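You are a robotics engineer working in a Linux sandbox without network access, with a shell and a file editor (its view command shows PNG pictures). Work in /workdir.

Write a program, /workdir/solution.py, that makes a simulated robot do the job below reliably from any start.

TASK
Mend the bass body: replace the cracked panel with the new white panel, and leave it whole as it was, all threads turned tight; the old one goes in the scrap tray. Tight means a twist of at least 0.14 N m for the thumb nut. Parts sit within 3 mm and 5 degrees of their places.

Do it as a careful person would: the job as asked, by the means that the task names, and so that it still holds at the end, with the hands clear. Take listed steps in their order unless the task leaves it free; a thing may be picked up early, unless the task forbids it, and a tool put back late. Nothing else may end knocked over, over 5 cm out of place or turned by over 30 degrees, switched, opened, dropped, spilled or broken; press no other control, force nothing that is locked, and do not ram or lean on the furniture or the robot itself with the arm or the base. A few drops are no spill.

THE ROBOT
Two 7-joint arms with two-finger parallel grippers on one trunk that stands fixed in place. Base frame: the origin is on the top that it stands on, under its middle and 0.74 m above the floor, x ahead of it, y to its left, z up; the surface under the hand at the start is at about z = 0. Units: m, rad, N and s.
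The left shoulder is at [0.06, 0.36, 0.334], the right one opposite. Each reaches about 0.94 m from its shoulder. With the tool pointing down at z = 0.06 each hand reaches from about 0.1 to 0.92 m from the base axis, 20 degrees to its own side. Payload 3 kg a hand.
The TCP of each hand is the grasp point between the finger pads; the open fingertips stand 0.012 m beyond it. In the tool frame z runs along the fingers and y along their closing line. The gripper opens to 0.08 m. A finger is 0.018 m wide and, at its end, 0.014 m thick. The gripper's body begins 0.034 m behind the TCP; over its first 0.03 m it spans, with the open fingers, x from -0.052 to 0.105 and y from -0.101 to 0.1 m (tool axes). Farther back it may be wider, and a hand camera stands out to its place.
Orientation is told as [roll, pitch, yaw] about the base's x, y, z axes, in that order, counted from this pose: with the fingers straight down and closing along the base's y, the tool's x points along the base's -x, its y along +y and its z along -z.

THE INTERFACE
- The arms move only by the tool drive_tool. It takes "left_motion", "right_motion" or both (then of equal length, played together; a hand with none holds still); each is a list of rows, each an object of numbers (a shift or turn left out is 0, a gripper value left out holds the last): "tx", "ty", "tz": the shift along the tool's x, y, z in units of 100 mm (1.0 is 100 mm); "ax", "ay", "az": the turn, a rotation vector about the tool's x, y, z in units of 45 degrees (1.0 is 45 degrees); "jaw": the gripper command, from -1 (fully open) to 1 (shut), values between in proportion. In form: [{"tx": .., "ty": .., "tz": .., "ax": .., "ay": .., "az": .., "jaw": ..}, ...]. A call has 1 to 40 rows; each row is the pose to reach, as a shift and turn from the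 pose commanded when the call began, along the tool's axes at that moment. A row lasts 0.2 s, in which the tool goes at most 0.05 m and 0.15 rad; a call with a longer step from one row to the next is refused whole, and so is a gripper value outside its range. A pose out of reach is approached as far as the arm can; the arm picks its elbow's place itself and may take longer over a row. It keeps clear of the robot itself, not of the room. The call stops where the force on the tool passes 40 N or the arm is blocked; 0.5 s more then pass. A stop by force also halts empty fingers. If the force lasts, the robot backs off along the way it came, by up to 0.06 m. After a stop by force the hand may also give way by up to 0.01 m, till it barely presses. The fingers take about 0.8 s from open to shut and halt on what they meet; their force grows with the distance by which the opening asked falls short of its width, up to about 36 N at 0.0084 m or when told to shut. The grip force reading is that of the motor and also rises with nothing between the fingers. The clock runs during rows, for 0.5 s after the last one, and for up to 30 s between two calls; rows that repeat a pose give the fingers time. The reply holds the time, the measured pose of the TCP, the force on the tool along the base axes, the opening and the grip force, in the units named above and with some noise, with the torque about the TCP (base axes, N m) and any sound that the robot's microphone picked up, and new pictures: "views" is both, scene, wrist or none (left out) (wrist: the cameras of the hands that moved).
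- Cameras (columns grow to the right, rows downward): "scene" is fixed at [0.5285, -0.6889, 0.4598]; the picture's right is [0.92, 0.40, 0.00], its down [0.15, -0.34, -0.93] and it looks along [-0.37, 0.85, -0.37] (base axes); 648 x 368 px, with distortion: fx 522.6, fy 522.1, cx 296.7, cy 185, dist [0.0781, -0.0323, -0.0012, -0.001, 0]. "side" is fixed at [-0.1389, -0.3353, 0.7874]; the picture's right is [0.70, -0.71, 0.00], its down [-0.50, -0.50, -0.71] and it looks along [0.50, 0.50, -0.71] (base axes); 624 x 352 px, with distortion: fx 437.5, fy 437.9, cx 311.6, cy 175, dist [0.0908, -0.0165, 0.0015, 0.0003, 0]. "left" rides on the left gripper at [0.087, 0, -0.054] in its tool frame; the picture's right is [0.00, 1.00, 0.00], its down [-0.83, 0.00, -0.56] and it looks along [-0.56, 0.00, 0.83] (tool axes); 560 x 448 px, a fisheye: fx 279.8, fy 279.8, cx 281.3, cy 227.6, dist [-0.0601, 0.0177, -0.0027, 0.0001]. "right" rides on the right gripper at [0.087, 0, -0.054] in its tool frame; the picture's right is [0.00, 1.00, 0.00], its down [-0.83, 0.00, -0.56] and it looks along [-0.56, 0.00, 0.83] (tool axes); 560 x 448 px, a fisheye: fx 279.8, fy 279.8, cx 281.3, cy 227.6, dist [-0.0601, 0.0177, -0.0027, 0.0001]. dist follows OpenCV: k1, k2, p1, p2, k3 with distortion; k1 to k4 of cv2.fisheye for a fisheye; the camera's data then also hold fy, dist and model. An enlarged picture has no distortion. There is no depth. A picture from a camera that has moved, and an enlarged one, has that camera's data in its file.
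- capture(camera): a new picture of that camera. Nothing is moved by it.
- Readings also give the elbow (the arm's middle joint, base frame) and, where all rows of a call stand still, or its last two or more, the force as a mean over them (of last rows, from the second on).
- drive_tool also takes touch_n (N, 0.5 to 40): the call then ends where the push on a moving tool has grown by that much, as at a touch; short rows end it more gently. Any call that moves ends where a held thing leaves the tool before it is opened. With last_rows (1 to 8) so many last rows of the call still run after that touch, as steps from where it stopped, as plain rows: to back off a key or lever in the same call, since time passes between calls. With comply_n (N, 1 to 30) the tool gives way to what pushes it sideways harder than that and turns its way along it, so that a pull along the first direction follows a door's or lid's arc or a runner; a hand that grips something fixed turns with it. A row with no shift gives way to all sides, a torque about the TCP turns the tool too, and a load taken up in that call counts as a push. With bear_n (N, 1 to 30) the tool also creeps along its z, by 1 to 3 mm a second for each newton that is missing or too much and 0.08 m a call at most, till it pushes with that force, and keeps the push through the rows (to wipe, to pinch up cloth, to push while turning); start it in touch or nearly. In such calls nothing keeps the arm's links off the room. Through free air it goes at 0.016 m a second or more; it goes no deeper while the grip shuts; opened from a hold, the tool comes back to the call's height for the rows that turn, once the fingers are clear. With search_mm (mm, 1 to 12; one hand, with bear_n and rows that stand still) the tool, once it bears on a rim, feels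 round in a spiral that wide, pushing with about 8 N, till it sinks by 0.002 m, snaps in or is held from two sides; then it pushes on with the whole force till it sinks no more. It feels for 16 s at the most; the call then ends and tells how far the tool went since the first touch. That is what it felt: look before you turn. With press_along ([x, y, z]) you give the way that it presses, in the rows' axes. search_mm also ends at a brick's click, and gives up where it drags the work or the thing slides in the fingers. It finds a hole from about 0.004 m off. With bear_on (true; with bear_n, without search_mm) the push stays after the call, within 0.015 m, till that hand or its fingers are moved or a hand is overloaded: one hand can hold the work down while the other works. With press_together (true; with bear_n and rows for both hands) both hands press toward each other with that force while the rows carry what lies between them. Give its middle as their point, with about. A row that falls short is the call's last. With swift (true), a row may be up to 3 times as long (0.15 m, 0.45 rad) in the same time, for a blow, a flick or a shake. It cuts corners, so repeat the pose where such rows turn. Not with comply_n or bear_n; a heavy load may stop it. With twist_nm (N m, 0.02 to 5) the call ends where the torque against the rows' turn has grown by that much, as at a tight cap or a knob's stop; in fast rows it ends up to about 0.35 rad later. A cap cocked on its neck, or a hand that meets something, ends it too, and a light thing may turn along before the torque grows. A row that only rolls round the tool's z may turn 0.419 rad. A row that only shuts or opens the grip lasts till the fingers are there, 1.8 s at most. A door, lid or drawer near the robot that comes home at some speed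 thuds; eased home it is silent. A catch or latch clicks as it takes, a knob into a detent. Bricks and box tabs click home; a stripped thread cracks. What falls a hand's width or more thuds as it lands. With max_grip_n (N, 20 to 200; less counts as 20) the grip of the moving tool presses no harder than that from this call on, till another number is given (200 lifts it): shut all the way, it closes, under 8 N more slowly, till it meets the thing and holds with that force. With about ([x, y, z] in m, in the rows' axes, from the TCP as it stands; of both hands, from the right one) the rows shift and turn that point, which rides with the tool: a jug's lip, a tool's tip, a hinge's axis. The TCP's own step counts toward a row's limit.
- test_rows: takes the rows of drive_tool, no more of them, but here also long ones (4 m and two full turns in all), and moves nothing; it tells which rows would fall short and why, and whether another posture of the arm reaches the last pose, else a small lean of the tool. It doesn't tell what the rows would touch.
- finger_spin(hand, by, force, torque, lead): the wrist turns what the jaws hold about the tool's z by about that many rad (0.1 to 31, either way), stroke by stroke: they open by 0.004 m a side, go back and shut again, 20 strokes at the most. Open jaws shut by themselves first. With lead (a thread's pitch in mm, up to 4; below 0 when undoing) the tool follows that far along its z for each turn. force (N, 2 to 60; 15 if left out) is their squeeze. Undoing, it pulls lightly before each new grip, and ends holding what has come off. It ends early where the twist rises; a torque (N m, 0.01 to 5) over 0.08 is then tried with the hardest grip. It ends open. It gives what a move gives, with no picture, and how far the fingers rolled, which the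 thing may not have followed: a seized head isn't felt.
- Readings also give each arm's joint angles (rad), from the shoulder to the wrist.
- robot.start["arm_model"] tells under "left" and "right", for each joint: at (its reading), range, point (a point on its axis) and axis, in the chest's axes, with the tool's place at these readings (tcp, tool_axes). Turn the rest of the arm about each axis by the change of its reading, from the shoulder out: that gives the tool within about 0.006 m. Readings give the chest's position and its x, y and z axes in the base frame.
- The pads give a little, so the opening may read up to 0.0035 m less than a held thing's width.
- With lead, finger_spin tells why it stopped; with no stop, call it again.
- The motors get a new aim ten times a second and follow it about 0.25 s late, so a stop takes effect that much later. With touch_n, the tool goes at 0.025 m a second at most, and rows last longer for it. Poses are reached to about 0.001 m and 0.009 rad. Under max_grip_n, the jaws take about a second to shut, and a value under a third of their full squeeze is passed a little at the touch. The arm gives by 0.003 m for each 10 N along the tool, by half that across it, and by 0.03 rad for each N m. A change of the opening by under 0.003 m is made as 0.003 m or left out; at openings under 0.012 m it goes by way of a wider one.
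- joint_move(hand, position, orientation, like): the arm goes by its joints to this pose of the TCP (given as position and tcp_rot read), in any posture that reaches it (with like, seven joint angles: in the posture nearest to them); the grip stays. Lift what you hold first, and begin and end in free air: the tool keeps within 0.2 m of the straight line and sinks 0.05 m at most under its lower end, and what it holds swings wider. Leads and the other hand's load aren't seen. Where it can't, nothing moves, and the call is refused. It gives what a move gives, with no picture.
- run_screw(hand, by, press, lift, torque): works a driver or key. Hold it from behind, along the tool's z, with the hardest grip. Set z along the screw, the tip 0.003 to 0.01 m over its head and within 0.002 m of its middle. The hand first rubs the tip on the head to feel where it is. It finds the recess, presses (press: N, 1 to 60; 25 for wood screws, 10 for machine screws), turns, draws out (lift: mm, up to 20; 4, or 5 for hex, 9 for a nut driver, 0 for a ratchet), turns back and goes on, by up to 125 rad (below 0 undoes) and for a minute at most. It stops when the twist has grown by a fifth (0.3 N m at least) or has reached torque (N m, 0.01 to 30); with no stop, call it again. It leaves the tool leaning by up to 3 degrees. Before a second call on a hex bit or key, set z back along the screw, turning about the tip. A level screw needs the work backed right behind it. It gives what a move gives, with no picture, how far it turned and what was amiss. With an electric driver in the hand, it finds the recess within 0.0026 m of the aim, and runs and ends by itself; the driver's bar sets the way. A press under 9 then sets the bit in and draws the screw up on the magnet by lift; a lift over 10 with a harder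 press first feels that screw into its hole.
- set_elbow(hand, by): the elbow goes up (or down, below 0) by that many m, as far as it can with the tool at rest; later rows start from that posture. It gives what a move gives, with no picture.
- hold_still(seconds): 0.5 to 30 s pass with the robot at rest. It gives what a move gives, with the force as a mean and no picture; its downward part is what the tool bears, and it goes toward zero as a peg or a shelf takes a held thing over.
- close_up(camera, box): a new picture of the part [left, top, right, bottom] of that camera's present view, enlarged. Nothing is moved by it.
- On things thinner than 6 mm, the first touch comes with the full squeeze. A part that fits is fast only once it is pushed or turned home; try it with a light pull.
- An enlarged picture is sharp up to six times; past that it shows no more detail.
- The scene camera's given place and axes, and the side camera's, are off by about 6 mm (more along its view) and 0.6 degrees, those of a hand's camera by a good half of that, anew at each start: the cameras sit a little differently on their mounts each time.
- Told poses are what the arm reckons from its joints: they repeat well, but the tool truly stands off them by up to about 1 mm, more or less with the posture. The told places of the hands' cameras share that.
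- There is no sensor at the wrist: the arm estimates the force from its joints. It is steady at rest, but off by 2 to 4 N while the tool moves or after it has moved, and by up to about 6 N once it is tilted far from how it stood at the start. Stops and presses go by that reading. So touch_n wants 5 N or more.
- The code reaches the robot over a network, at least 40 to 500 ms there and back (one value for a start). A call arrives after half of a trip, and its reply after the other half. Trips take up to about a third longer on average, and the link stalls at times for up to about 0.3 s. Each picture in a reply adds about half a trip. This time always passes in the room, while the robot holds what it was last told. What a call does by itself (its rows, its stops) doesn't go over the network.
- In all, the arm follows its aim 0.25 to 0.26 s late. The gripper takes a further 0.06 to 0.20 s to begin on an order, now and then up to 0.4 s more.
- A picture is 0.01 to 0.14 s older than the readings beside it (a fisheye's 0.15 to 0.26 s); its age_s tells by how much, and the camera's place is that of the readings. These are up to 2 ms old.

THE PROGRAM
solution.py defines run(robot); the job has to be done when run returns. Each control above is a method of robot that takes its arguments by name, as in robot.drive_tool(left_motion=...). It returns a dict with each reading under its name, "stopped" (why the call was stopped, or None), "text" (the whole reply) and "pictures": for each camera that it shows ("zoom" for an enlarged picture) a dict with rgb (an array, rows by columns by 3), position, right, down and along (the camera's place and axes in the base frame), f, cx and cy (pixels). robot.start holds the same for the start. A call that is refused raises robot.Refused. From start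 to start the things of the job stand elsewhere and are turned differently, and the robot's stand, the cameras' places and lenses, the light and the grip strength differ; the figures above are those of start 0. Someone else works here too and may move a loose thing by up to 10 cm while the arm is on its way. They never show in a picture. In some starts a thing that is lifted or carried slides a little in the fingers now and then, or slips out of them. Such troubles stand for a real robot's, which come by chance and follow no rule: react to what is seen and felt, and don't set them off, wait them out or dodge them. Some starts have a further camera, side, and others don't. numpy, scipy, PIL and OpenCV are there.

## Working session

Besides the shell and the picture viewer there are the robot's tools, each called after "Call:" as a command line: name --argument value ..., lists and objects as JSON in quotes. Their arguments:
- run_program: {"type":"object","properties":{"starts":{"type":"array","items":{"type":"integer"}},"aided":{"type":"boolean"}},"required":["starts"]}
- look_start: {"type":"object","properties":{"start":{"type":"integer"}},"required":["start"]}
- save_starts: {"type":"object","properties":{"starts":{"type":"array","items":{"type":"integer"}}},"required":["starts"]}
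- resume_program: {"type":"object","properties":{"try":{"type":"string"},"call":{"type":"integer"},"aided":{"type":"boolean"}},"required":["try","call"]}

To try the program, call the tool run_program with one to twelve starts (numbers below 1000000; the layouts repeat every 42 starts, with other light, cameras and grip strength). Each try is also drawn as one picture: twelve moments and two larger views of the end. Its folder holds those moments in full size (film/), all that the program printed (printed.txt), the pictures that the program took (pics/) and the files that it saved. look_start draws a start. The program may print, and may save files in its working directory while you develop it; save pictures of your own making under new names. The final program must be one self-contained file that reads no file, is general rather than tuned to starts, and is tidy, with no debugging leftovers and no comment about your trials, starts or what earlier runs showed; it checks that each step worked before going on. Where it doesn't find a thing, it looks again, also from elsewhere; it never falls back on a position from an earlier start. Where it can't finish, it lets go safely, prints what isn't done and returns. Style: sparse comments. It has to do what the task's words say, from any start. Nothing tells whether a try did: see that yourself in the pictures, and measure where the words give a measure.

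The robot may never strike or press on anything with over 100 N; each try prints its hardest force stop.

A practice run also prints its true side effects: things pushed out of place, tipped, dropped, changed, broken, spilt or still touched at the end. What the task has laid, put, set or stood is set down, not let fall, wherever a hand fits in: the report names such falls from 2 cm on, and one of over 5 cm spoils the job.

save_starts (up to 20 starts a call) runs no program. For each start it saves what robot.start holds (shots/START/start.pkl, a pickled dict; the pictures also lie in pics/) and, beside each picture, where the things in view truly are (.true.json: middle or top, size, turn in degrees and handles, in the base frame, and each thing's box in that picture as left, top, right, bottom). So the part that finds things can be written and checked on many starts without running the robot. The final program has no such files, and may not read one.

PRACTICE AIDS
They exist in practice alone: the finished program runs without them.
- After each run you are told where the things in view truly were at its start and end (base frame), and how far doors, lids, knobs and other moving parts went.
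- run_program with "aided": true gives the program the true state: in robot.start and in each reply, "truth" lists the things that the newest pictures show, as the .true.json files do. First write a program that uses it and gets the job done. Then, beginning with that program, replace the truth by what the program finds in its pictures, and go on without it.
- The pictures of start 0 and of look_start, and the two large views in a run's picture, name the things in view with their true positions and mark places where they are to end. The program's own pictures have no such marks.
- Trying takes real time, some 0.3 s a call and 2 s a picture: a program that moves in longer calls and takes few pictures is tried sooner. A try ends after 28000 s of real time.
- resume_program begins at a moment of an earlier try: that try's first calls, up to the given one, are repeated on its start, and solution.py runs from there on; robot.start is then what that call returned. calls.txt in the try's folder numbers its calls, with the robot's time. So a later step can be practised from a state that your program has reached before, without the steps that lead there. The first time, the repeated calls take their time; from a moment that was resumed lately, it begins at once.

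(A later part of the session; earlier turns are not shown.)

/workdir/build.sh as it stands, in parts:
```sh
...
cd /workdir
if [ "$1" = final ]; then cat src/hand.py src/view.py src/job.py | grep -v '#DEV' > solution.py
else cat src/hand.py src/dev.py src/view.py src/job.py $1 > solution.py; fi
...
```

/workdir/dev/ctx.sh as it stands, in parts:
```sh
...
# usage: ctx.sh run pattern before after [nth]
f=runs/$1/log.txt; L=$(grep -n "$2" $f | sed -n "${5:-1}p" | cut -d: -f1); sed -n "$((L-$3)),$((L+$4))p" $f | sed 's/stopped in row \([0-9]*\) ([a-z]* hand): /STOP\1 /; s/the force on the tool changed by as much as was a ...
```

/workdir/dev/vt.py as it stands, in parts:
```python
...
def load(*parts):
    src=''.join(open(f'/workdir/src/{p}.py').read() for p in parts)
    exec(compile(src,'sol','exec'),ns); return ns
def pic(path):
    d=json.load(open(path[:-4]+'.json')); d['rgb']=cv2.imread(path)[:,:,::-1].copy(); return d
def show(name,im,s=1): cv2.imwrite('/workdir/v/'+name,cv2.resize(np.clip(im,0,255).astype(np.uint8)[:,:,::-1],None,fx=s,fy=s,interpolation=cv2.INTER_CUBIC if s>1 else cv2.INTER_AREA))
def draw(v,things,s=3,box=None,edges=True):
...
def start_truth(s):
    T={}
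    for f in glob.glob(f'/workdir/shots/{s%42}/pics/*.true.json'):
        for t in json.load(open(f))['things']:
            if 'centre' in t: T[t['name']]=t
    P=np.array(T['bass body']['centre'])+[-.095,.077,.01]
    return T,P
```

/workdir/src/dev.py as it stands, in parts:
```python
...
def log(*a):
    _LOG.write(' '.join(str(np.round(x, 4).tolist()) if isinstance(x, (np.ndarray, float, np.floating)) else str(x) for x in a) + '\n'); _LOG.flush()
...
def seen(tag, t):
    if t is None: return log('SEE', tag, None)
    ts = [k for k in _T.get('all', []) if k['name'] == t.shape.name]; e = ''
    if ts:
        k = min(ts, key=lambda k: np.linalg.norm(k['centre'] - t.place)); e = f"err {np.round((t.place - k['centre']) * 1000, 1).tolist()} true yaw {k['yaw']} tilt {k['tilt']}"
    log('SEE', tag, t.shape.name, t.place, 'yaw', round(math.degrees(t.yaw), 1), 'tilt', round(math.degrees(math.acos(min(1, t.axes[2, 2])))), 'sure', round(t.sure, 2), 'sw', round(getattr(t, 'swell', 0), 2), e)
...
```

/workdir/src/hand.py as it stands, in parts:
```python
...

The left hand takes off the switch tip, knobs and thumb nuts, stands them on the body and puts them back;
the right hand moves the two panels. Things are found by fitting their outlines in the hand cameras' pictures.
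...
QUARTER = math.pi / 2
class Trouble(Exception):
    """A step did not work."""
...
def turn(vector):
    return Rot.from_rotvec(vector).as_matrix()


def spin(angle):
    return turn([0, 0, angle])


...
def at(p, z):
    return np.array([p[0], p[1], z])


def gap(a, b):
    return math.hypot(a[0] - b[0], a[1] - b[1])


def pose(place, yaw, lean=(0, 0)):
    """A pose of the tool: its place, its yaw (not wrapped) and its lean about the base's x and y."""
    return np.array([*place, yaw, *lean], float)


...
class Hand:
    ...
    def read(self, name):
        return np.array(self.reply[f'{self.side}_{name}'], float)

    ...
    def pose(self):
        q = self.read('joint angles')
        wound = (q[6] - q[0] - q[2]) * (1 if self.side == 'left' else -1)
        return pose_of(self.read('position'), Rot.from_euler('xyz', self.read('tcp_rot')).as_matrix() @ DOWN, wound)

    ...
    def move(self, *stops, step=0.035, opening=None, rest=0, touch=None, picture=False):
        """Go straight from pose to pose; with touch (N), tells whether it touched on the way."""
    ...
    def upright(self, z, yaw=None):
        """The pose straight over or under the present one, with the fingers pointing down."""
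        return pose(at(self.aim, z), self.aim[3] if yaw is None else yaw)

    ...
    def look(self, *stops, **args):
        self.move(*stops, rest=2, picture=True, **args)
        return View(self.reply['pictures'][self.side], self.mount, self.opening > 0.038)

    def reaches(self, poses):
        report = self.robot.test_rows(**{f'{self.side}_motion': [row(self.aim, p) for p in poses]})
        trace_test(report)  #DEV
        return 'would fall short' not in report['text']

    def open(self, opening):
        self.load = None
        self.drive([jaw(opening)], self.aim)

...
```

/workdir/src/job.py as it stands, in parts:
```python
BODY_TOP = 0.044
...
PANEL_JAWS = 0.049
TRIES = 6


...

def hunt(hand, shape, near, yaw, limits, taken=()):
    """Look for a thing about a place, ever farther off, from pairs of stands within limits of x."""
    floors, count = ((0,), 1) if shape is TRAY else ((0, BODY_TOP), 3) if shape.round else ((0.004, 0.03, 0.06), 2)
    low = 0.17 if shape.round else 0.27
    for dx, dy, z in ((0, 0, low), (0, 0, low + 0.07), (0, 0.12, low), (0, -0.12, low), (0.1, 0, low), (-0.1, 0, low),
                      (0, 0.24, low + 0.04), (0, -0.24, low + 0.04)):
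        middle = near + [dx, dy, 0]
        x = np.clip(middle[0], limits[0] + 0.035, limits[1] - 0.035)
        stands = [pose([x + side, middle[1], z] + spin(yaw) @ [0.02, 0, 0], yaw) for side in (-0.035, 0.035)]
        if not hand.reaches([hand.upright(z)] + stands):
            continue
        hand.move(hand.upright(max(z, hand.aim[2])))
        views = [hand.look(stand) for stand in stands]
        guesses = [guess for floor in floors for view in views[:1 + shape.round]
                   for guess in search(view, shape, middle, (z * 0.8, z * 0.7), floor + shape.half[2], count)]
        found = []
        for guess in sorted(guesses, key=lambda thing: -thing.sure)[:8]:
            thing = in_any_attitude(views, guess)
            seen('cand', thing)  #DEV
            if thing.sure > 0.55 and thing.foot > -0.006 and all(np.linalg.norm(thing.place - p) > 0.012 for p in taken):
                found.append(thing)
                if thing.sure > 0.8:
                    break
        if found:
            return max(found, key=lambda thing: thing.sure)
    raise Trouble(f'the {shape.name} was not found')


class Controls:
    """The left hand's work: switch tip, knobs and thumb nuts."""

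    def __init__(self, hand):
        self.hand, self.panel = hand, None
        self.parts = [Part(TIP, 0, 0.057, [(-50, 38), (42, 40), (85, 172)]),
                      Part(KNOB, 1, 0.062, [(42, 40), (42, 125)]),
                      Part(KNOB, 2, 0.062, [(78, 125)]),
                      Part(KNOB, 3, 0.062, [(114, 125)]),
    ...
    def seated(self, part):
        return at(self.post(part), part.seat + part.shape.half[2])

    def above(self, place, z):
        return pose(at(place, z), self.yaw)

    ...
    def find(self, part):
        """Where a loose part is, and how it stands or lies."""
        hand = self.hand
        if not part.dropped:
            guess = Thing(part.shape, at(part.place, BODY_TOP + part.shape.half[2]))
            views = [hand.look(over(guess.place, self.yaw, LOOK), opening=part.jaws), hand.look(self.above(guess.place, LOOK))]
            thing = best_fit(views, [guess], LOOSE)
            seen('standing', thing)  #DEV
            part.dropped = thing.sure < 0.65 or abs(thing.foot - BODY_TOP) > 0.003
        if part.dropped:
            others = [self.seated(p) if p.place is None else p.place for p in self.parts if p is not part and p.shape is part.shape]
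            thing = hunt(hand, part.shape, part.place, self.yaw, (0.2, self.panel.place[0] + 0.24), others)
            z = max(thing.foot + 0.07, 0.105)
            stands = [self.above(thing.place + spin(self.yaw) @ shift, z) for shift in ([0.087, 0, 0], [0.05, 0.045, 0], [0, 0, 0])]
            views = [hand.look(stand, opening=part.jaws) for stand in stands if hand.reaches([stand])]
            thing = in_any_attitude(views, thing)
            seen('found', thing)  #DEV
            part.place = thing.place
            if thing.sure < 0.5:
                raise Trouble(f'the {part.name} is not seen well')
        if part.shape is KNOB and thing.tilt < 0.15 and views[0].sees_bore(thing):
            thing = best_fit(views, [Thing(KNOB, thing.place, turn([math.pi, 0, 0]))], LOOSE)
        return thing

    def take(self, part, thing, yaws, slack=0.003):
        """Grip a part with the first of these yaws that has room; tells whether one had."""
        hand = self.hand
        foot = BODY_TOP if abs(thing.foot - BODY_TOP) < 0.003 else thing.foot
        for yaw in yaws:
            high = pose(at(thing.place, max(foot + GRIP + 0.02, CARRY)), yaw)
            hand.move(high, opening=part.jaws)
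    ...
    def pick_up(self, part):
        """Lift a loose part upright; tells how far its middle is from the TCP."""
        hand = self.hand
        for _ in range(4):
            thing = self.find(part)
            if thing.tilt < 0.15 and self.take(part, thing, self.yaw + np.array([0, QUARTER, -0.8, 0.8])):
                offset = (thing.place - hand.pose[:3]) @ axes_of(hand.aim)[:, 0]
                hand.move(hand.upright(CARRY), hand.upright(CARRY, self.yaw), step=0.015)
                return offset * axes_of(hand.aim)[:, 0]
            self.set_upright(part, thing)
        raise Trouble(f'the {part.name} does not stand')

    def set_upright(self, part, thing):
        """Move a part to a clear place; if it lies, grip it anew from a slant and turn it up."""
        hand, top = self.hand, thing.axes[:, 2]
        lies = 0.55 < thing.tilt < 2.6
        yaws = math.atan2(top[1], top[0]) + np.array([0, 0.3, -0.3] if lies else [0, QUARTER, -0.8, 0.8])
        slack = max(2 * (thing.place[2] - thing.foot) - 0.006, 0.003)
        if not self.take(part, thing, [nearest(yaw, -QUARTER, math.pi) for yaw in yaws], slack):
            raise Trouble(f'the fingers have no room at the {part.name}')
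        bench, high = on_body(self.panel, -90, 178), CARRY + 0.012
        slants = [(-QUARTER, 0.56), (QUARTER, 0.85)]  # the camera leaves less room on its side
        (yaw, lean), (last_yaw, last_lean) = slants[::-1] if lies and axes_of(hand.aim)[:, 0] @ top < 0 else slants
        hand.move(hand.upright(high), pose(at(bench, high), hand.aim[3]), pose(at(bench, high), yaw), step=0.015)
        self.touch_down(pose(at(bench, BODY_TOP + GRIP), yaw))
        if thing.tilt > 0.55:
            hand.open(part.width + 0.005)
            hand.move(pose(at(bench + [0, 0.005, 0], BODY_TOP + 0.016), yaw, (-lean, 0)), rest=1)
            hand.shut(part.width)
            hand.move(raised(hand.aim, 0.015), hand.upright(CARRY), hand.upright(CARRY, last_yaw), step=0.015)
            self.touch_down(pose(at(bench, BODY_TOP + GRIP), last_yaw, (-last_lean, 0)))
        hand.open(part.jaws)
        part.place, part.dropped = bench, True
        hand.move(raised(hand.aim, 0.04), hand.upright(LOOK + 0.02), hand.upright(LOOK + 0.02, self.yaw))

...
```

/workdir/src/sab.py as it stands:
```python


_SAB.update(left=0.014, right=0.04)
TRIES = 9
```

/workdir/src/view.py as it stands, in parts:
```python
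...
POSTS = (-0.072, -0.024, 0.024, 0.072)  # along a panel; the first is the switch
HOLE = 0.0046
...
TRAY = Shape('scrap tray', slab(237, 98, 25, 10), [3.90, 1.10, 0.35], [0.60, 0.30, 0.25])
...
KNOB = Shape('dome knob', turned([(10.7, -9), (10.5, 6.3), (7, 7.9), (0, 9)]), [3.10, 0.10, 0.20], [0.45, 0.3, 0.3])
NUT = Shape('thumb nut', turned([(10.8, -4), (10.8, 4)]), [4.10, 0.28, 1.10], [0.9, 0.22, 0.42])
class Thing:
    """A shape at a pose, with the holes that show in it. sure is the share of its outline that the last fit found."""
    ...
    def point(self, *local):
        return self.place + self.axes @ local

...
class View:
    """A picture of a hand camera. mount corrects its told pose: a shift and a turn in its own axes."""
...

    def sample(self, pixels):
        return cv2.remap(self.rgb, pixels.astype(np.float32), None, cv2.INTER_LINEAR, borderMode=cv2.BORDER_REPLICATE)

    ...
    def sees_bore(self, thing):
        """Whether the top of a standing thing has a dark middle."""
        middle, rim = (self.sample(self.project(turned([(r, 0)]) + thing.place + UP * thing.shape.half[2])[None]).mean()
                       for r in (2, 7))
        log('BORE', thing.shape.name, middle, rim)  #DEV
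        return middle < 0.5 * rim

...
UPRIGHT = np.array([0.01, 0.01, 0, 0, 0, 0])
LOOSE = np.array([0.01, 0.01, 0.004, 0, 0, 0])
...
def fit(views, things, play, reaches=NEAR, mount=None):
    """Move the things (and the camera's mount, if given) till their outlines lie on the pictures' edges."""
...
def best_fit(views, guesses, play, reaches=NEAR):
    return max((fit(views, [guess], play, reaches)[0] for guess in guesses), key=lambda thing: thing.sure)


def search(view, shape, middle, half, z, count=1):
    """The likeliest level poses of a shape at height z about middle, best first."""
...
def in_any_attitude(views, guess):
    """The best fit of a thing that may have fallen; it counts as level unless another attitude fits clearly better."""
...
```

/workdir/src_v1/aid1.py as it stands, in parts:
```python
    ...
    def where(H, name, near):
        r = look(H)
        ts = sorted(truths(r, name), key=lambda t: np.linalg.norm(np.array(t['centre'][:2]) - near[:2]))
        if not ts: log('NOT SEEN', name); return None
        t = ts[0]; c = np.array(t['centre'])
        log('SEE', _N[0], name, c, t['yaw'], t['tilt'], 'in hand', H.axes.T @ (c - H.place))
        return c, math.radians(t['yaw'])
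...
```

```bash
cd /workdir && for d in runs/03[23]_*; do echo -n "$(grep -c 'TROUBLE.*slipped' $d/log.txt)/$(grep -c SABOTAGE $d/log.txt) "; done; echo; sed -n '322,364p' runs/033_start70/log.txt | grep -v "test" | sed 's/, /,/g; s/F \[[^]]*\] Mz [^ ]*//; s/stopped in row \([0-9]*\) ([a-z]* hand): /STOP\1 /; s/the force on the tool changed by as much as was asked; the c*/touch/; s/  */ /g' | cut -c1-170
```

```text
1/1 4/4 3/3 6/6 8/8 4/4 3/2 6/6 5/5 11/11 8/8 5/5 8/6 10/10 3/3 9/8 
 #267 t506.5 r [0.317,0.1293,0.2702] [1.564,-0.002,-0.004] op 0.0494 0.0 
 #268 t507.6 r [0.2997,0.15,0.2697] [1.573,-0.002,-0.002] op 0.0494 0.0 wrist 
 #269 t509.3 r [0.3704,0.1496,0.2695] [1.571,0.003,0.002] op 0.0494 0.0 wrist 
SEE cand cracked panel [0.3058,0.1302,0.0072] yaw 88.8 tilt 0 sure 1.0 sw 0.25 err [0.8,-0.8,-0.8] true yaw -91.0 tilt 0
SEE found cracked panel [0.3058,0.1302,0.0072] yaw 88.8 tilt 0 sure 1.0 sw 0.25 err [0.8,-0.8,-0.8] true yaw -91.0 tilt 0
 #271 t513.2 r [0.306,0.13,0.135] [1.553,0.004,0.003] op 0.0494 0.1 
 #272 t514.6 r [0.3455,0.13,0.127] [1.553,0.004,0.003] op 0.0494 0.1 wrist 
SEE take cracked panel [0.3058,0.1302,0.0084] yaw 88.9 tilt 1 sure 1.0 sw 0.07 err [0.8,-0.8,0.4] true yaw -91.0 tilt 0
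 #273 t516.3 r [0.3055,0.1301,0.0631] [1.552,-0.007,0.017] op 0.0494 0.1 wrist 
SEE take cracked panel [0.3058,0.1302,0.0087] yaw 88.9 tilt 0 sure 1.0 sw 0.09 err [0.8,-0.8,0.7] true yaw -91.0 tilt 0
 #274 t517.4 r [0.3055,0.1304,0.0634] [1.552,-0.004,-0.005] op 0.0494 0.1 
 #275 t519.5 r [0.3055,0.1303,0.0374] [1.552,-0.004,-0.002] op 0.0494 0.1 10 STOP8 touch 
 #276 t520.9 r [0.3053,0.13,0.1347] [1.552,-0.002,-0.005] op 0.0494 0.1 
 #278 t522.3 r [0.304,0.0583,0.1338] [1.552,0.0,0.004] op 0.0494 0.1 
 #279 t523.7 r [0.3445,0.0581,0.1284] [1.551,-0.002,-0.007] op 0.0494 0.1 wrist 
SEE take cracked panel [0.3057,0.1301,0.0084] yaw 88.9 tilt 0 sure 1.0 sw 0.18 err [0.7,-0.9,0.4] true yaw -91.0 tilt 0
 #280 t525.4 r [0.3044,0.0583,0.0636] [1.551,0.002,0.012] op 0.0494 0.1 wrist 
SEE take cracked panel [0.3059,0.1299,0.0085] yaw 88.9 tilt 0 sure 0.99 sw 0.2 err [0.9,-1.1,0.5] true yaw -91.0 tilt 0
 #281 t526.5 r [0.3044,0.0583,0.0636] [1.552,0.004,0.004] op 0.0494 0.1 
 #282 t528.5 r [0.3047,0.0585,0.037] [1.551,-0.005,0.005] op 0.0494 0.1 10 STOP7 touch 
 #283 t529.9 r [0.3037,0.0583,0.1351] [1.551,-0.005,0.004] op 0.0494 0.0 
 #285 t531.6 r [0.308,0.202,0.134] [1.548,-0.005,-0.004] op 0.0494 0.1 
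 #286 t533.0 r [0.3477,0.2015,0.1285] [1.548,-0.0,-0.003] op 0.0494 0.2 wrist 
SEE take cracked panel [0.3057,0.1303,0.0088] yaw 88.9 tilt 1 sure 1.0 sw 0.05 err [0.7,-0.7,0.8] true yaw -91.0 tilt 0
 #287 t534.6 r [0.3071,0.2024,0.0637] [1.548,-0.005,0.016] op 0.0494 0.1 wrist 
SEE take cracked panel [0.3057,0.1303,0.0088] yaw 88.9 tilt 0 sure 1.0 sw 0.06 err [0.7,-0.7,0.8] true yaw -91.0 tilt 0
 #288 t535.8 r [0.3075,0.2024,0.064] [1.548,-0.004,0.007] op 0.0494 0.0 
 #289 t538.1 r [0.3072,0.2024,0.0366] [1.55,-0.004,0.01] op 0.0496 0.5 10 STOP8 touch 
 #290 t539.4 r [0.3077,0.202,0.1351] [1.55,-0.002,0.002] op 0.0494 0.0 
 #292 t540.5 r [0.3064,0.166,0.1348] [1.55,0.0,0.002] op 0.0494 0.0 
 #293 t541.9 r [0.3466,0.1662,0.1283] [1.548,-0.002,0.004] op 0.0494 0.0 wrist 
SEE take cracked panel [0.3056,0.1302,0.0083] yaw 88.9 tilt 1 sure 1.0 sw 0.06 err [0.6,-0.8,0.3] true yaw -91.0 tilt 0
 #294 t543.6 r [0.3062,0.1664,0.0631] [1.55,-0.003,0.011] op 0.0494 0.1 wrist 
SEE take cracked panel [0.3059,0.13,0.0091] yaw 88.9 tilt 0 sure 0.98 sw 0.07 err [0.9,-1.0,1.1] true yaw -91.0 tilt 0
 #295 t544.7 r [0.307,0.1667,0.0632] [1.555,-0.002,0.005] op 0.0494 0.0 
 #296 t546.9 r [0.3079,0.1661,0.0371] [1.555,-0.002,0.007] op 0.0491 0.1 10 STOP8 touch 
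 #297 t548.3 r [0.3068,0.1658,0.1343] [1.555,0.0,0.005] op 0.0494 0.0 
TROUBLE scrap the cracked panel cannot be gripped where it lies
 #298 t549.3 r [0.3068,0.166,0.1341] [1.555,-0.002,0.005] op 0.0533 0.1 
```

```bash
cd /workdir && sed -n '279,412p' runs/033_start72/log.txt | grep "SEE\|TROUBLE" | sed 's/, /,/g; s/ sw [-0-9.]*//; s/true.*//; s/thumb nut//' | cut -c1-110 | head -24; sed -n '279,600p' runs/033_start72/log.txt | grep " l \[" | awk '{gsub(/[\[\],]/,""); if ($4>0.44 && $5>-0.02) print $1,$4,$5,$6}' | tr '\n' ';'
```

```text
TROUBLE take_off a part slipped from the fingers
SEE watch cracked panel [0.255,-0.1614,0.048] yaw 89.6 tilt 0 sure 0.91 err [-0.0,0.6,0.0] 
SEE on post  [0.2582,-0.0878,0.0638] yaw 0.0 tilt 0 sure 0.21 err [-11.8,-6.8,7.8] 
SEE cand  [0.3295,-0.0835,0.049] yaw 0.0 tilt 0 sure 0.97 err [-0.5,0.5,1.0] 
SEE cand  [0.3297,-0.119,0.0491] yaw 0.0 tilt 0 sure 0.95 err [-0.3,1.0,1.1] 
SEE cand  [0.3297,-0.119,0.0491] yaw 0.0 tilt 0 sure 0.95 err [-0.3,1.0,1.1] 
SEE cand  [0.3295,-0.0835,0.049] yaw 0.0 tilt 0 sure 0.97 err [-0.5,0.5,1.0] 
SEE cand  [0.339,-0.148,0.0052] yaw 0.0 tilt 0 sure 0.35 err [9.0,-28.0,-42.8] 
SEE cand  [0.3377,-0.1413,0.0145] yaw -133.3 tilt 93 sure 0.48 err [7.7,-21.3,-33.5] 
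SEE cand  [0.3419,-0.1003,0.0047] yaw -178.7 tilt 83 sure 0.37 err [11.9,-16.3,-43.3] 
SEE cand  [0.3347,-0.1021,0.0137] yaw 89.1 tilt 99 sure 0.44 err [4.7,17.9,-34.3] 
SEE cand  [0.3296,-0.1194,0.048] yaw 0.0 tilt 0 sure 1.0 err [-0.4,0.6,0.0] 
SEE cand  [0.3294,-0.0837,0.0477] yaw 0.0 tilt 0 sure 0.98 err [-0.6,0.3,-0.3] 
SEE cand  [0.3399,-0.135,0.0149] yaw -173.9 tilt 93 sure 0.55 err [9.9,-15.0,-33.1] 
SEE cand  [0.3368,-0.0899,0.0294] yaw -166.9 tilt 87 sure 0.55 err [6.8,-5.9,-18.6] 
SEE cand  [0.3296,-0.1194,0.0481] yaw 0.0 tilt 0 sure 1.0 err [-0.4,0.6,0.1] 
SEE cand  [0.3385,-0.1323,0.0213] yaw -179.0 tilt 92 sure 0.57 err [8.5,-12.3,-26.7] 
SEE cand  [0.3294,-0.0837,0.0477] yaw 0.0 tilt 0 sure 0.98 err [-0.6,0.3,-0.3] 
SEE cand  [0.3299,-0.0846,0.0451] yaw 0.0 tilt 0 sure 0.72 err [-0.1,-0.6,-2.9] 
SEE found  [0.3284,-0.1282,0.0374] yaw 139.0 tilt 96 sure 0.26 err [-1.6,-8.2,-10.6] 
TROUBLE take_off the  3 is not seen well
SEE watch cracked panel [0.2549,-0.1615,0.048] yaw 89.6 tilt 0 sure 0.91 err [-0.1,0.5,0.0] 
SEE on post  [0.2582,-0.0915,0.0605] yaw 0.0 tilt 0 sure 0.18 err [-11.8,-10.5,4.5] 
SEE cand  [0.3302,-0.1195,0.0483] yaw 0.0 tilt 0 sure 1.0 err [0.2,0.5,0.3] 
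#292 0.5328 -0.0048 0.1129;#294 0.4875 0.0448 0.1127;#295 0.4874 0.0448 0.1127;#296 0.4875 0.0447 0.1324;#297 0.4876 0.0447 0.1324;#303 0.4945 0.031 0.1697;#305 0.4799 0.0297 0.1171;#307 0.5252 0.067 0.1167;#309 0.4798 0.1164 0.1173;#310 0.4798 0.1163 0.1174;#311 0.4804 0.1166 0.1369;#312 0.4803 0.1165 0.137;#318 0.4948 0.0963 0.1706;#320 0.4926 0.088 0.1167;#322 0.5368 0.1248 0.117;#324 0.4929 0.174 0.1177;#325 0.493 0.174 0.1176;#326 0.4927 0.1749 0.1377;#327 0.4927 0.175 0.1376;#333 0.4946 0.1543 0.1707;#335 0.4796 0.1501 0.1175;#337 0.5248 0.1869 0.1175;#339 0.4804 0.2371 0.1173;#340 0.4804 0.2371 0.1172;#341 0.4804 0.2375 0.1375;#342 0.4804 0.2374 0.1375;#348 0.4948 0.2178 0.1697;#350 0.494 0.2173 0.2401;#352 0.4947 0.2176 0.24;#356 0.4469 0.0071 0.1048;
```

```bash
cd /workdir && cat > dev/nu1.py <<'EOF'
import sys,os; sys.path.insert(0,'dev')
from vt import *
S=load('hand','view'); globals().update(S); S['log']=lambda *a:None
L=open('runs/033_start72/log.txt').read()
m=np.array(eval(re.findall(r'MOUNT (\[.*?\])',L)[0]))/1000
fs=sorted(glob.glob('runs/033_start72/pics/*_left.png'))
t=Thing(NUT,[0.270,-0.081,0.056])
sel=[]
for f in fs:
    v=View(pic(f),m,True); r=fit([v],[t],UPRIGHT)[0]
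    if int(f[-12:-9])>215 and len(sel)<6: 
        g=search(v,NUT,t.place,(0.13,0.12),0.048,6)
        print(f[-12:],np.round(v.told,3),round(r.sure,2),[(np.round(x.place[:2]*1000).tolist(),round(float(x.sure),2)) for x in g]); sel.append(v)
show('m.png',np.vstack([np.hstack([draw(v,[t],4,60) for v in sel[k:k+3]]) for k in (0,3)]))
EOF
python3 dev/nu1.py
```

```text
243_left.png [0.33  0.002 0.173] 0.22 [([329.0, -87.0], 0.8), ([329.0, -123.0], 0.79), ([266.0, -75.0], 0.44), ([265.0, -129.0], 0.38), ([392.0, 32.0], 0.36), ([242.0, -129.0], 0.36)]
244_left.png [ 0.254 -0.043  0.173] 0.04 [([332.0, -123.0], 0.8), ([332.0, -85.0], 0.79), ([245.0, -213.0], 0.45), ([266.0, -78.0], 0.45), ([244.0, -78.0], 0.42), ([268.0, -211.0], 0.37)]
245_left.png [0.255 0.009 0.173] 0.1 [([332.0, -87.0], 0.8), ([332.0, -123.0], 0.78), ([266.0, -75.0], 0.44), ([244.0, -75.0], 0.43), ([265.0, -213.0], 0.42), ([373.0, 11.0], 0.41)]
284_left.png [ 0.256 -0.043  0.173] 0.76 [([332.0, -85.0], 0.79), ([332.0, -121.0], 0.79), ([244.0, -211.0], 0.44), ([245.0, -76.0], 0.42), ([266.0, -211.0], 0.41), ([274.0, -84.0], 0.41)]
285_left.png [0.255 0.01  0.173] 0.76 [([332.0, -87.0], 0.79), ([332.0, -123.0], 0.74), ([274.0, -91.0], 0.46), ([245.0, -75.0], 0.43), ([244.0, -213.0], 0.42), ([374.0, 11.0], 0.4)]
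288_left.png [ 0.235 -0.015  0.223] 0.86 [([332.0, -121.0], 0.81), ([332.0, -85.0], 0.8), ([274.0, -85.0], 0.48), ([245.0, -76.0], 0.45), ([245.0, -211.0], 0.44), ([377.0, 6.0], 0.37)]
```

View /workdir/v/m.png

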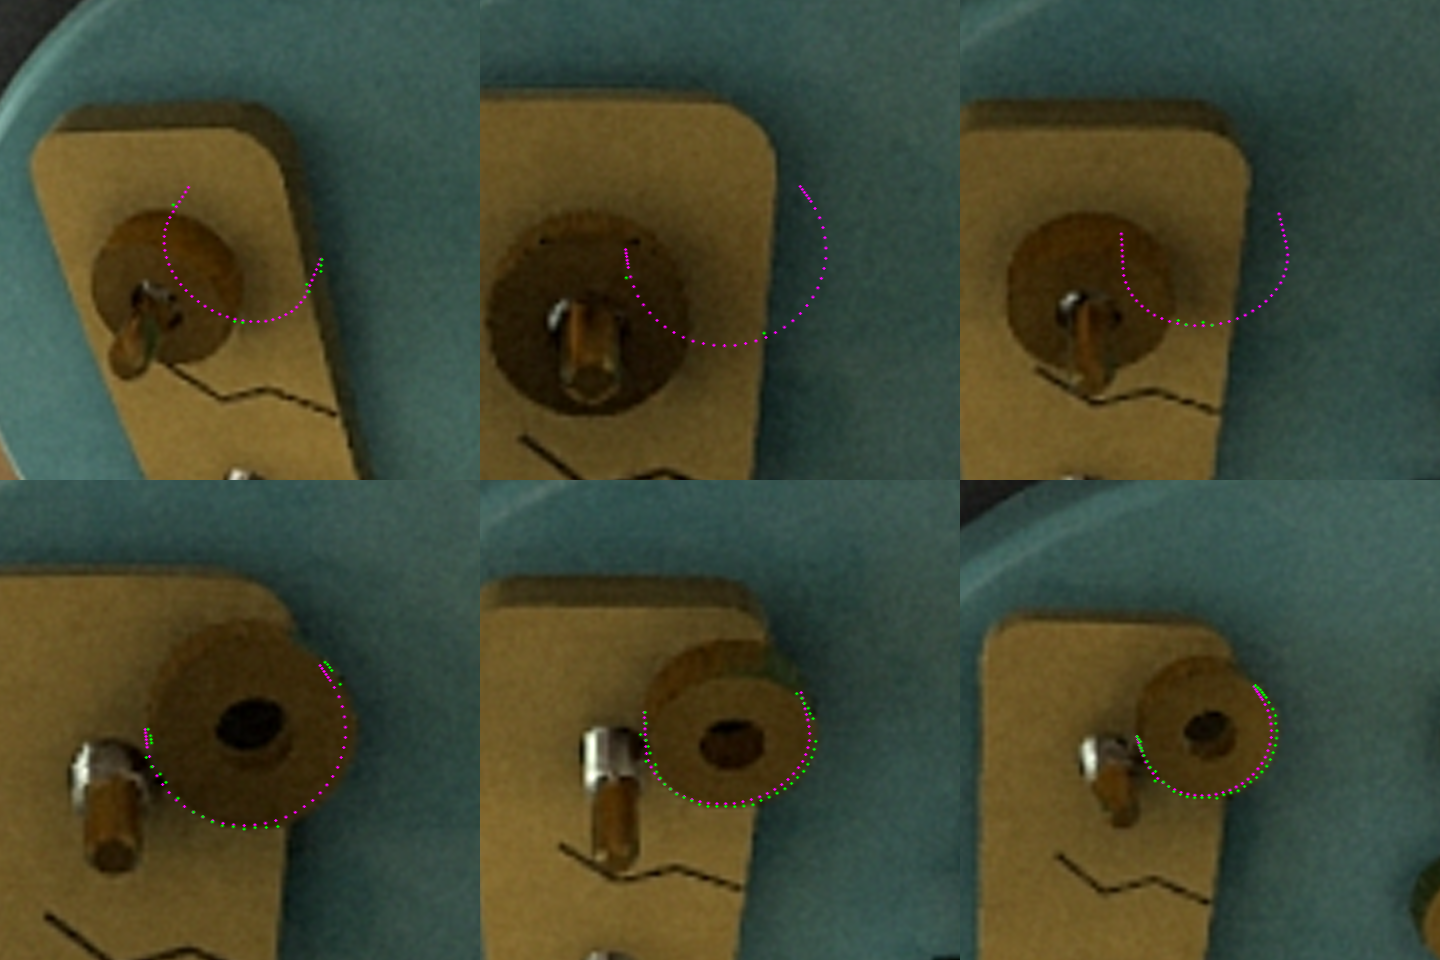

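```bash
cd /workdir && python3 - <<'EOF'
import sys; sys.path.insert(0,'dev')
from vt import *
r=[]
for s in range(42):
    T,P=start_truth(s)
    if 'leaflet' in T: l=T['leaflet']; r.append([*(np.array(l['centre'])-P),l['yaw']])
print(l); r=np.array(r); print(r.min(0),r.max(0)); print(T['bass body'])
S=load('hand','view'); globals().update(S)
fs=sorted(glob.glob('runs/033_start71/pics/*_right.png'))
ims=[cv2.imread(f)[:,:,::-1] for f in fs]
print(len(fs))
L=[l for l in open('runs/033_start71/log.txt') if ' r [' in l and 'wrist' in l or 'FELL' in l]
k=0
for l in L:
    if 'FELL' in l: print(k,l[:60])
    else: k+=1
show('m.png',np.hstack([ims[-3],ims[-1],cv2.imread(sorted(glob.glob('runs/031_start46/pics/*_right.png'))[-3])[:,:,::-1]]))
EOF
```

```text
{'name': 'leaflet', 'centre': [0.547, 0.269, 0.133], 'size': [0.42, 0.193, 0.265], 'yaw': -91.0, 'tilt': 0, 'foot_top_z': [0.0, 0.265], 'box': [49, 65, 530, 230]}
[ 2.82e-01  3.67e-01  8.50e-02 -9.50e+01] [  0.329   0.384   0.085 -85.   ]
{'name': 'bass body', 'centre': [0.349, -0.19, 0.038], 'size': [0.42, 0.318, 0.072], 'yaw': -90.0, 'tilt': 0, 'foot_top_z': [0.002, 0.074], 'box': [-10, -58, 168, 137]}
46
0 FELL [('dome kn', [0.312, -0.023, 0.053], -91.0, 0), ('switc
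0 FELL [('dome kn', [0.275, 0.033, 0.053], -90.0, 0), ('dome k
8 FELL [('cracked', [0.222, 0.034, 0.049], -68.0, 1), ('thumb 
15 FELL [('cracked', [0.323, 0.255, 0.008], -98.0, 0)]

19 FELL [('cracked', [0.324, 0.254, 0.008], -98.0, 0)]

29 FELL [('white p', [0.172, 0.242, 0.012], -96.0, 0)]

33 FELL [('white p', [0.167, -0.017, 0.048], -88.0, 180), ('thu
38 FELL [('white p', [0.204, -0.063, 0.048], -90.0, 180), ('thu
45 FELL [('thumb n', [0.279, -0.021, 0.048], 126.0, 0), ('dome 
45 FELL [('dome kn', [0.258, 0.028, 0.053], -90.0, 0), ('thumb 
```

View /workdir/v/m.png

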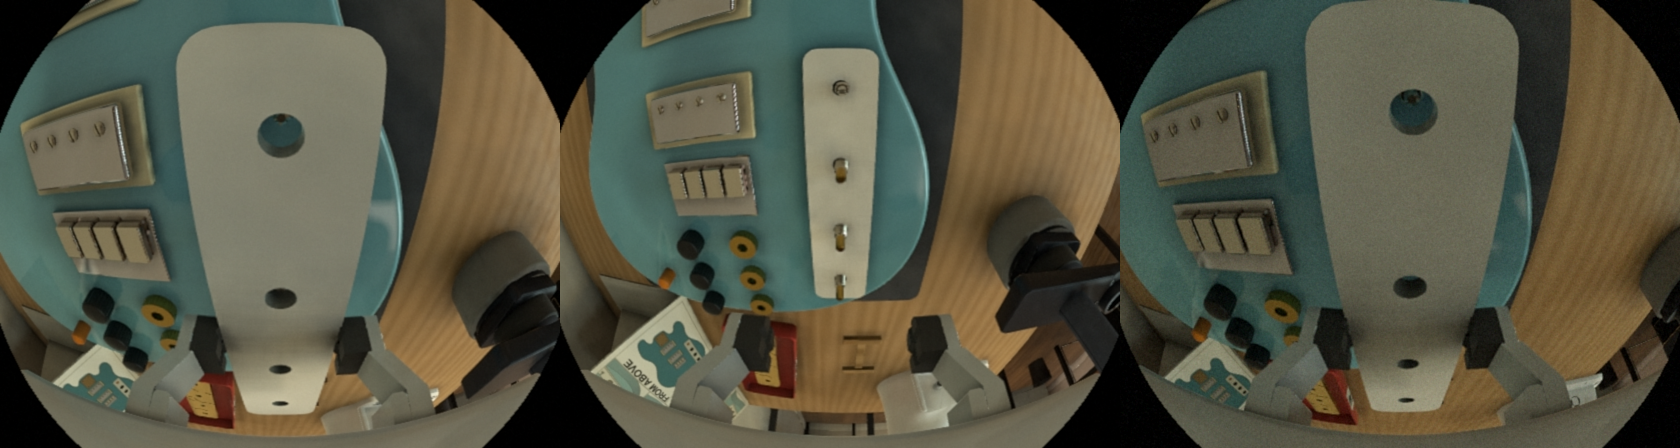

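```bash
cd /workdir && python3 - <<'EOF'
def sub(path, a, b):
    s=open(path).read(); assert s.count(a)==1, (s.count(a), a); open(path,'w').write(s.replace(a,b))
J='src/job.py'; H='src/hand.py'; V='src/view.py'
s=open(J).read()
a=s.index('def hunt('); b=s.index('class Controls:')
s=s[:a]+'''def hunt(hand, shape, near, yaw, limits, taken=()):
    """Look for a thing about a place, ever farther off, from pairs of stands within limits of x."""
    floors, count = ((0,), 1) if shape is TRAY else ((BODY_TOP + 0.004, 0), 8) if shape.round else ((0.004, 0.03, 0.06), 2)
    for dx, dy, z in ((0, 0, 0.17 if shape.round else 0.27), (0, 0, 0.3), (0, 0.12, 0.27), (0, -0.12, 0.27), (-0.1, 0, 0.27),
                      (0.1, 0, 0.27), (0, 0.24, 0.31), (0, -0.24, 0.31)):
        middle = near + [dx, dy, 0]
        x = np.clip(middle[0], limits[0] + 0.035, limits[1] - 0.035)
        stands = [pose([x + side, middle[1], z] + spin(yaw) @ [0.02, 0, 0], yaw) for side in (-0.035, 0.035)]
        if not hand.reaches([hand.upright(z)] + stands):
            continue
        hand.move(hand.upright(max(z, hand.aim[2])))
        views = [hand.look(stand) for stand in stands]
        guesses = [guess for floor in floors for view in views[:1 + shape.round]
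                   for guess in search(view, shape, middle, (z * 0.8, z * 0.7), floor + shape.half[2], count)
                   if not any(view.in_line(guess.place, place) for place in taken)]
        found = []
        for guess in sorted(guesses, key=lambda thing: 2 * gap(thing.place, near) * shape.round - thing.sure)[:12]:
            thing = in_any_attitude(views, guess)
            seen('cand', thing)  #DEV
            if thing.sure > 0.6 and thing.foot > -0.006 and not any(views[0].in_line(thing.place, place) for place in taken):
                found.append(thing)
                if thing.sure > 0.8:
                    break
        if found:
            return max(found, key=lambda thing: thing.sure)
    raise Trouble(f'the {shape.name} was not found')


'''+s[b:]
open(J,'w').write(s)
sub(V,'''    def sample(self, pixels):
''','''    def in_line(self, a, b):
        """Whether a lies on the line of sight to b."""
        ray = (a - self.eye) / np.linalg.norm(a - self.eye)
        return np.linalg.norm(np.cross(ray, b - self.eye)) < 0.01

    def sample(self, pixels):
''')
sub(J,'''            others = [self.seated(p) if p.place is None else p.place for p in self.parts if p is not part and p.shape is part.shape]
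            thing = hunt(hand, part.shape, part.place, self.yaw, (0.2, self.panel.place[0] + 0.24), others)
            z = max(thing.foot + 0.07, 0.105)
            stands = [self.above(thing.place + spin(self.yaw) @ shift, z) for shift in ([0.087, 0, 0], [0.05, 0.045, 0], [0, 0, 0])]
            views = [hand.look(stand, opening=part.jaws) for stand in stands if hand.reaches([stand])]
            thing = in_any_attitude(views, thing)
            seen('found', thing)  #DEV
            part.place = thing.place
            if thing.sure < 0.5:
                raise Trouble(f'the {part.name} is not seen well')
        if part.shape is KNOB and thing.tilt < 0.15 and views[0].sees_bore(thing):
            thing = best_fit(views, [Thing(KNOB, thing.place, turn([math.pi, 0, 0]))], LOOSE)
        return thing

    def take(self, part, thing, yaws, slack=0.003):
        """Grip a part with the first of these yaws that has room; tells whether one had."""
        hand = self.hand
        foot = BODY_TOP if abs(thing.foot - BODY_TOP) < 0.003 else thing.foot
        for yaw in yaws:
''','''            thing, views = self.track_down(part)
            part.place = thing.place
        if part.shape is KNOB and thing.tilt < 0.15 and views[0].sees_bore(thing):
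            thing = best_fit(views, [Thing(KNOB, thing.place, turn([math.pi, 0, 0]))], LOOSE)
        return thing

    def track_down(self, part):
        """Hunt for a part that has strayed, and make sure of it from close by."""
        hand, taken = self.hand, [self.where(p) for p in self.parts if p is not part and p.shape is part.shape]
        for _ in range(3):
            thing = hunt(hand, part.shape, part.place, self.yaw, (0.2, self.panel.place[0] + 0.24), taken)
            taken.append(thing.place)
            x, y, _ = thing.place - self.panel.place
            if x > (0.24 if y < 0.12 else 0.14):
                continue  # too near the wall or the leaflet
            z = max(thing.foot + 0.07, 0.11)
            stands = [self.above(thing.place + spin(self.yaw) @ shift, z)
                      for shift in ([0.087, 0, 0], [0.05, math.copysign(0.045, 0.06 - x), 0], [0, 0, 0])]
            if hand.reaches(stands):
                hand.move(pose(at(stands[0], hand.aim[2]), self.yaw), opening=part.jaws)
                views = [hand.look(stand) for stand in stands]
                thing = in_any_attitude(views, thing)
                seen('found', thing)  #DEV
                if thing.sure > 0.55:
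                    return thing, views
        raise Trouble(f'the {part.name} was not found')

    def room(self, part, place, yaw):
        """How far the fingers would stay from the posts and the other parts while they grip at a place."""
        rounds = [(self.where(p), p.shape.half[0]) for p in self.parts if p is not part]
        rounds += [(self.panel.point(u, 0, 0), HOLE) for u in POSTS]
        x, y, _ = np.abs((np.array([middle for middle, _ in rounds]) - place) @ spin(yaw)).T
        outside = np.maximum([x - 0.009, np.maximum(part.width / 2 - y, y - part.jaws / 2 - 0.014)], 0)
        return np.min(np.hypot(*outside) - [radius for _, radius in rounds])

    def take(self, part, thing, yaws, slack=0.003):
        """Grip a part, trying the roomiest of these yaws; tells whether the fingers got down."""
        hand = self.hand
        foot = BODY_TOP if abs(thing.foot - BODY_TOP) < 0.003 else thing.foot
        for yaw in sorted(yaws, key=lambda yaw: -min(self.room(part, thing.place, yaw), 0.003))[:4]:
''')
sub(J,'''    def above(self, place, z):
''','''    def where(self, part):
        return self.seated(part) if part.place is None else part.place

    def above(self, place, z):
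''')
sub(J,"self.yaw + np.array([0, QUARTER, -0.8, 0.8])):","self.yaw + ALL_WAYS):")
sub(J,"yaws = math.atan2(top[1], top[0]) + np.array([0, 0.3, -0.3] if lies else [0, QUARTER, -0.8, 0.8])","yaws = math.atan2(top[1], top[0]) + (np.array([0, 0.3, -0.3]) if lies else ALL_WAYS)")
sub(J,"TRIES = 6\n","ALL_WAYS = np.radians([0, 90, -45, 45, -15, 75, -60, 30, 15, -75, 60, -30])\nTRIES = 8\n")
EOF
./build.sh src/sab.py; sed -n '/    def watch_post/,/    def find(/p' src/job.py | head -5 >/dev/null; sed -i 's/left=0.014, right=0.04/left=0.02, right=0.03/' src/sab.py; ./build.sh src/sab.py
```

```text
(no output)
```

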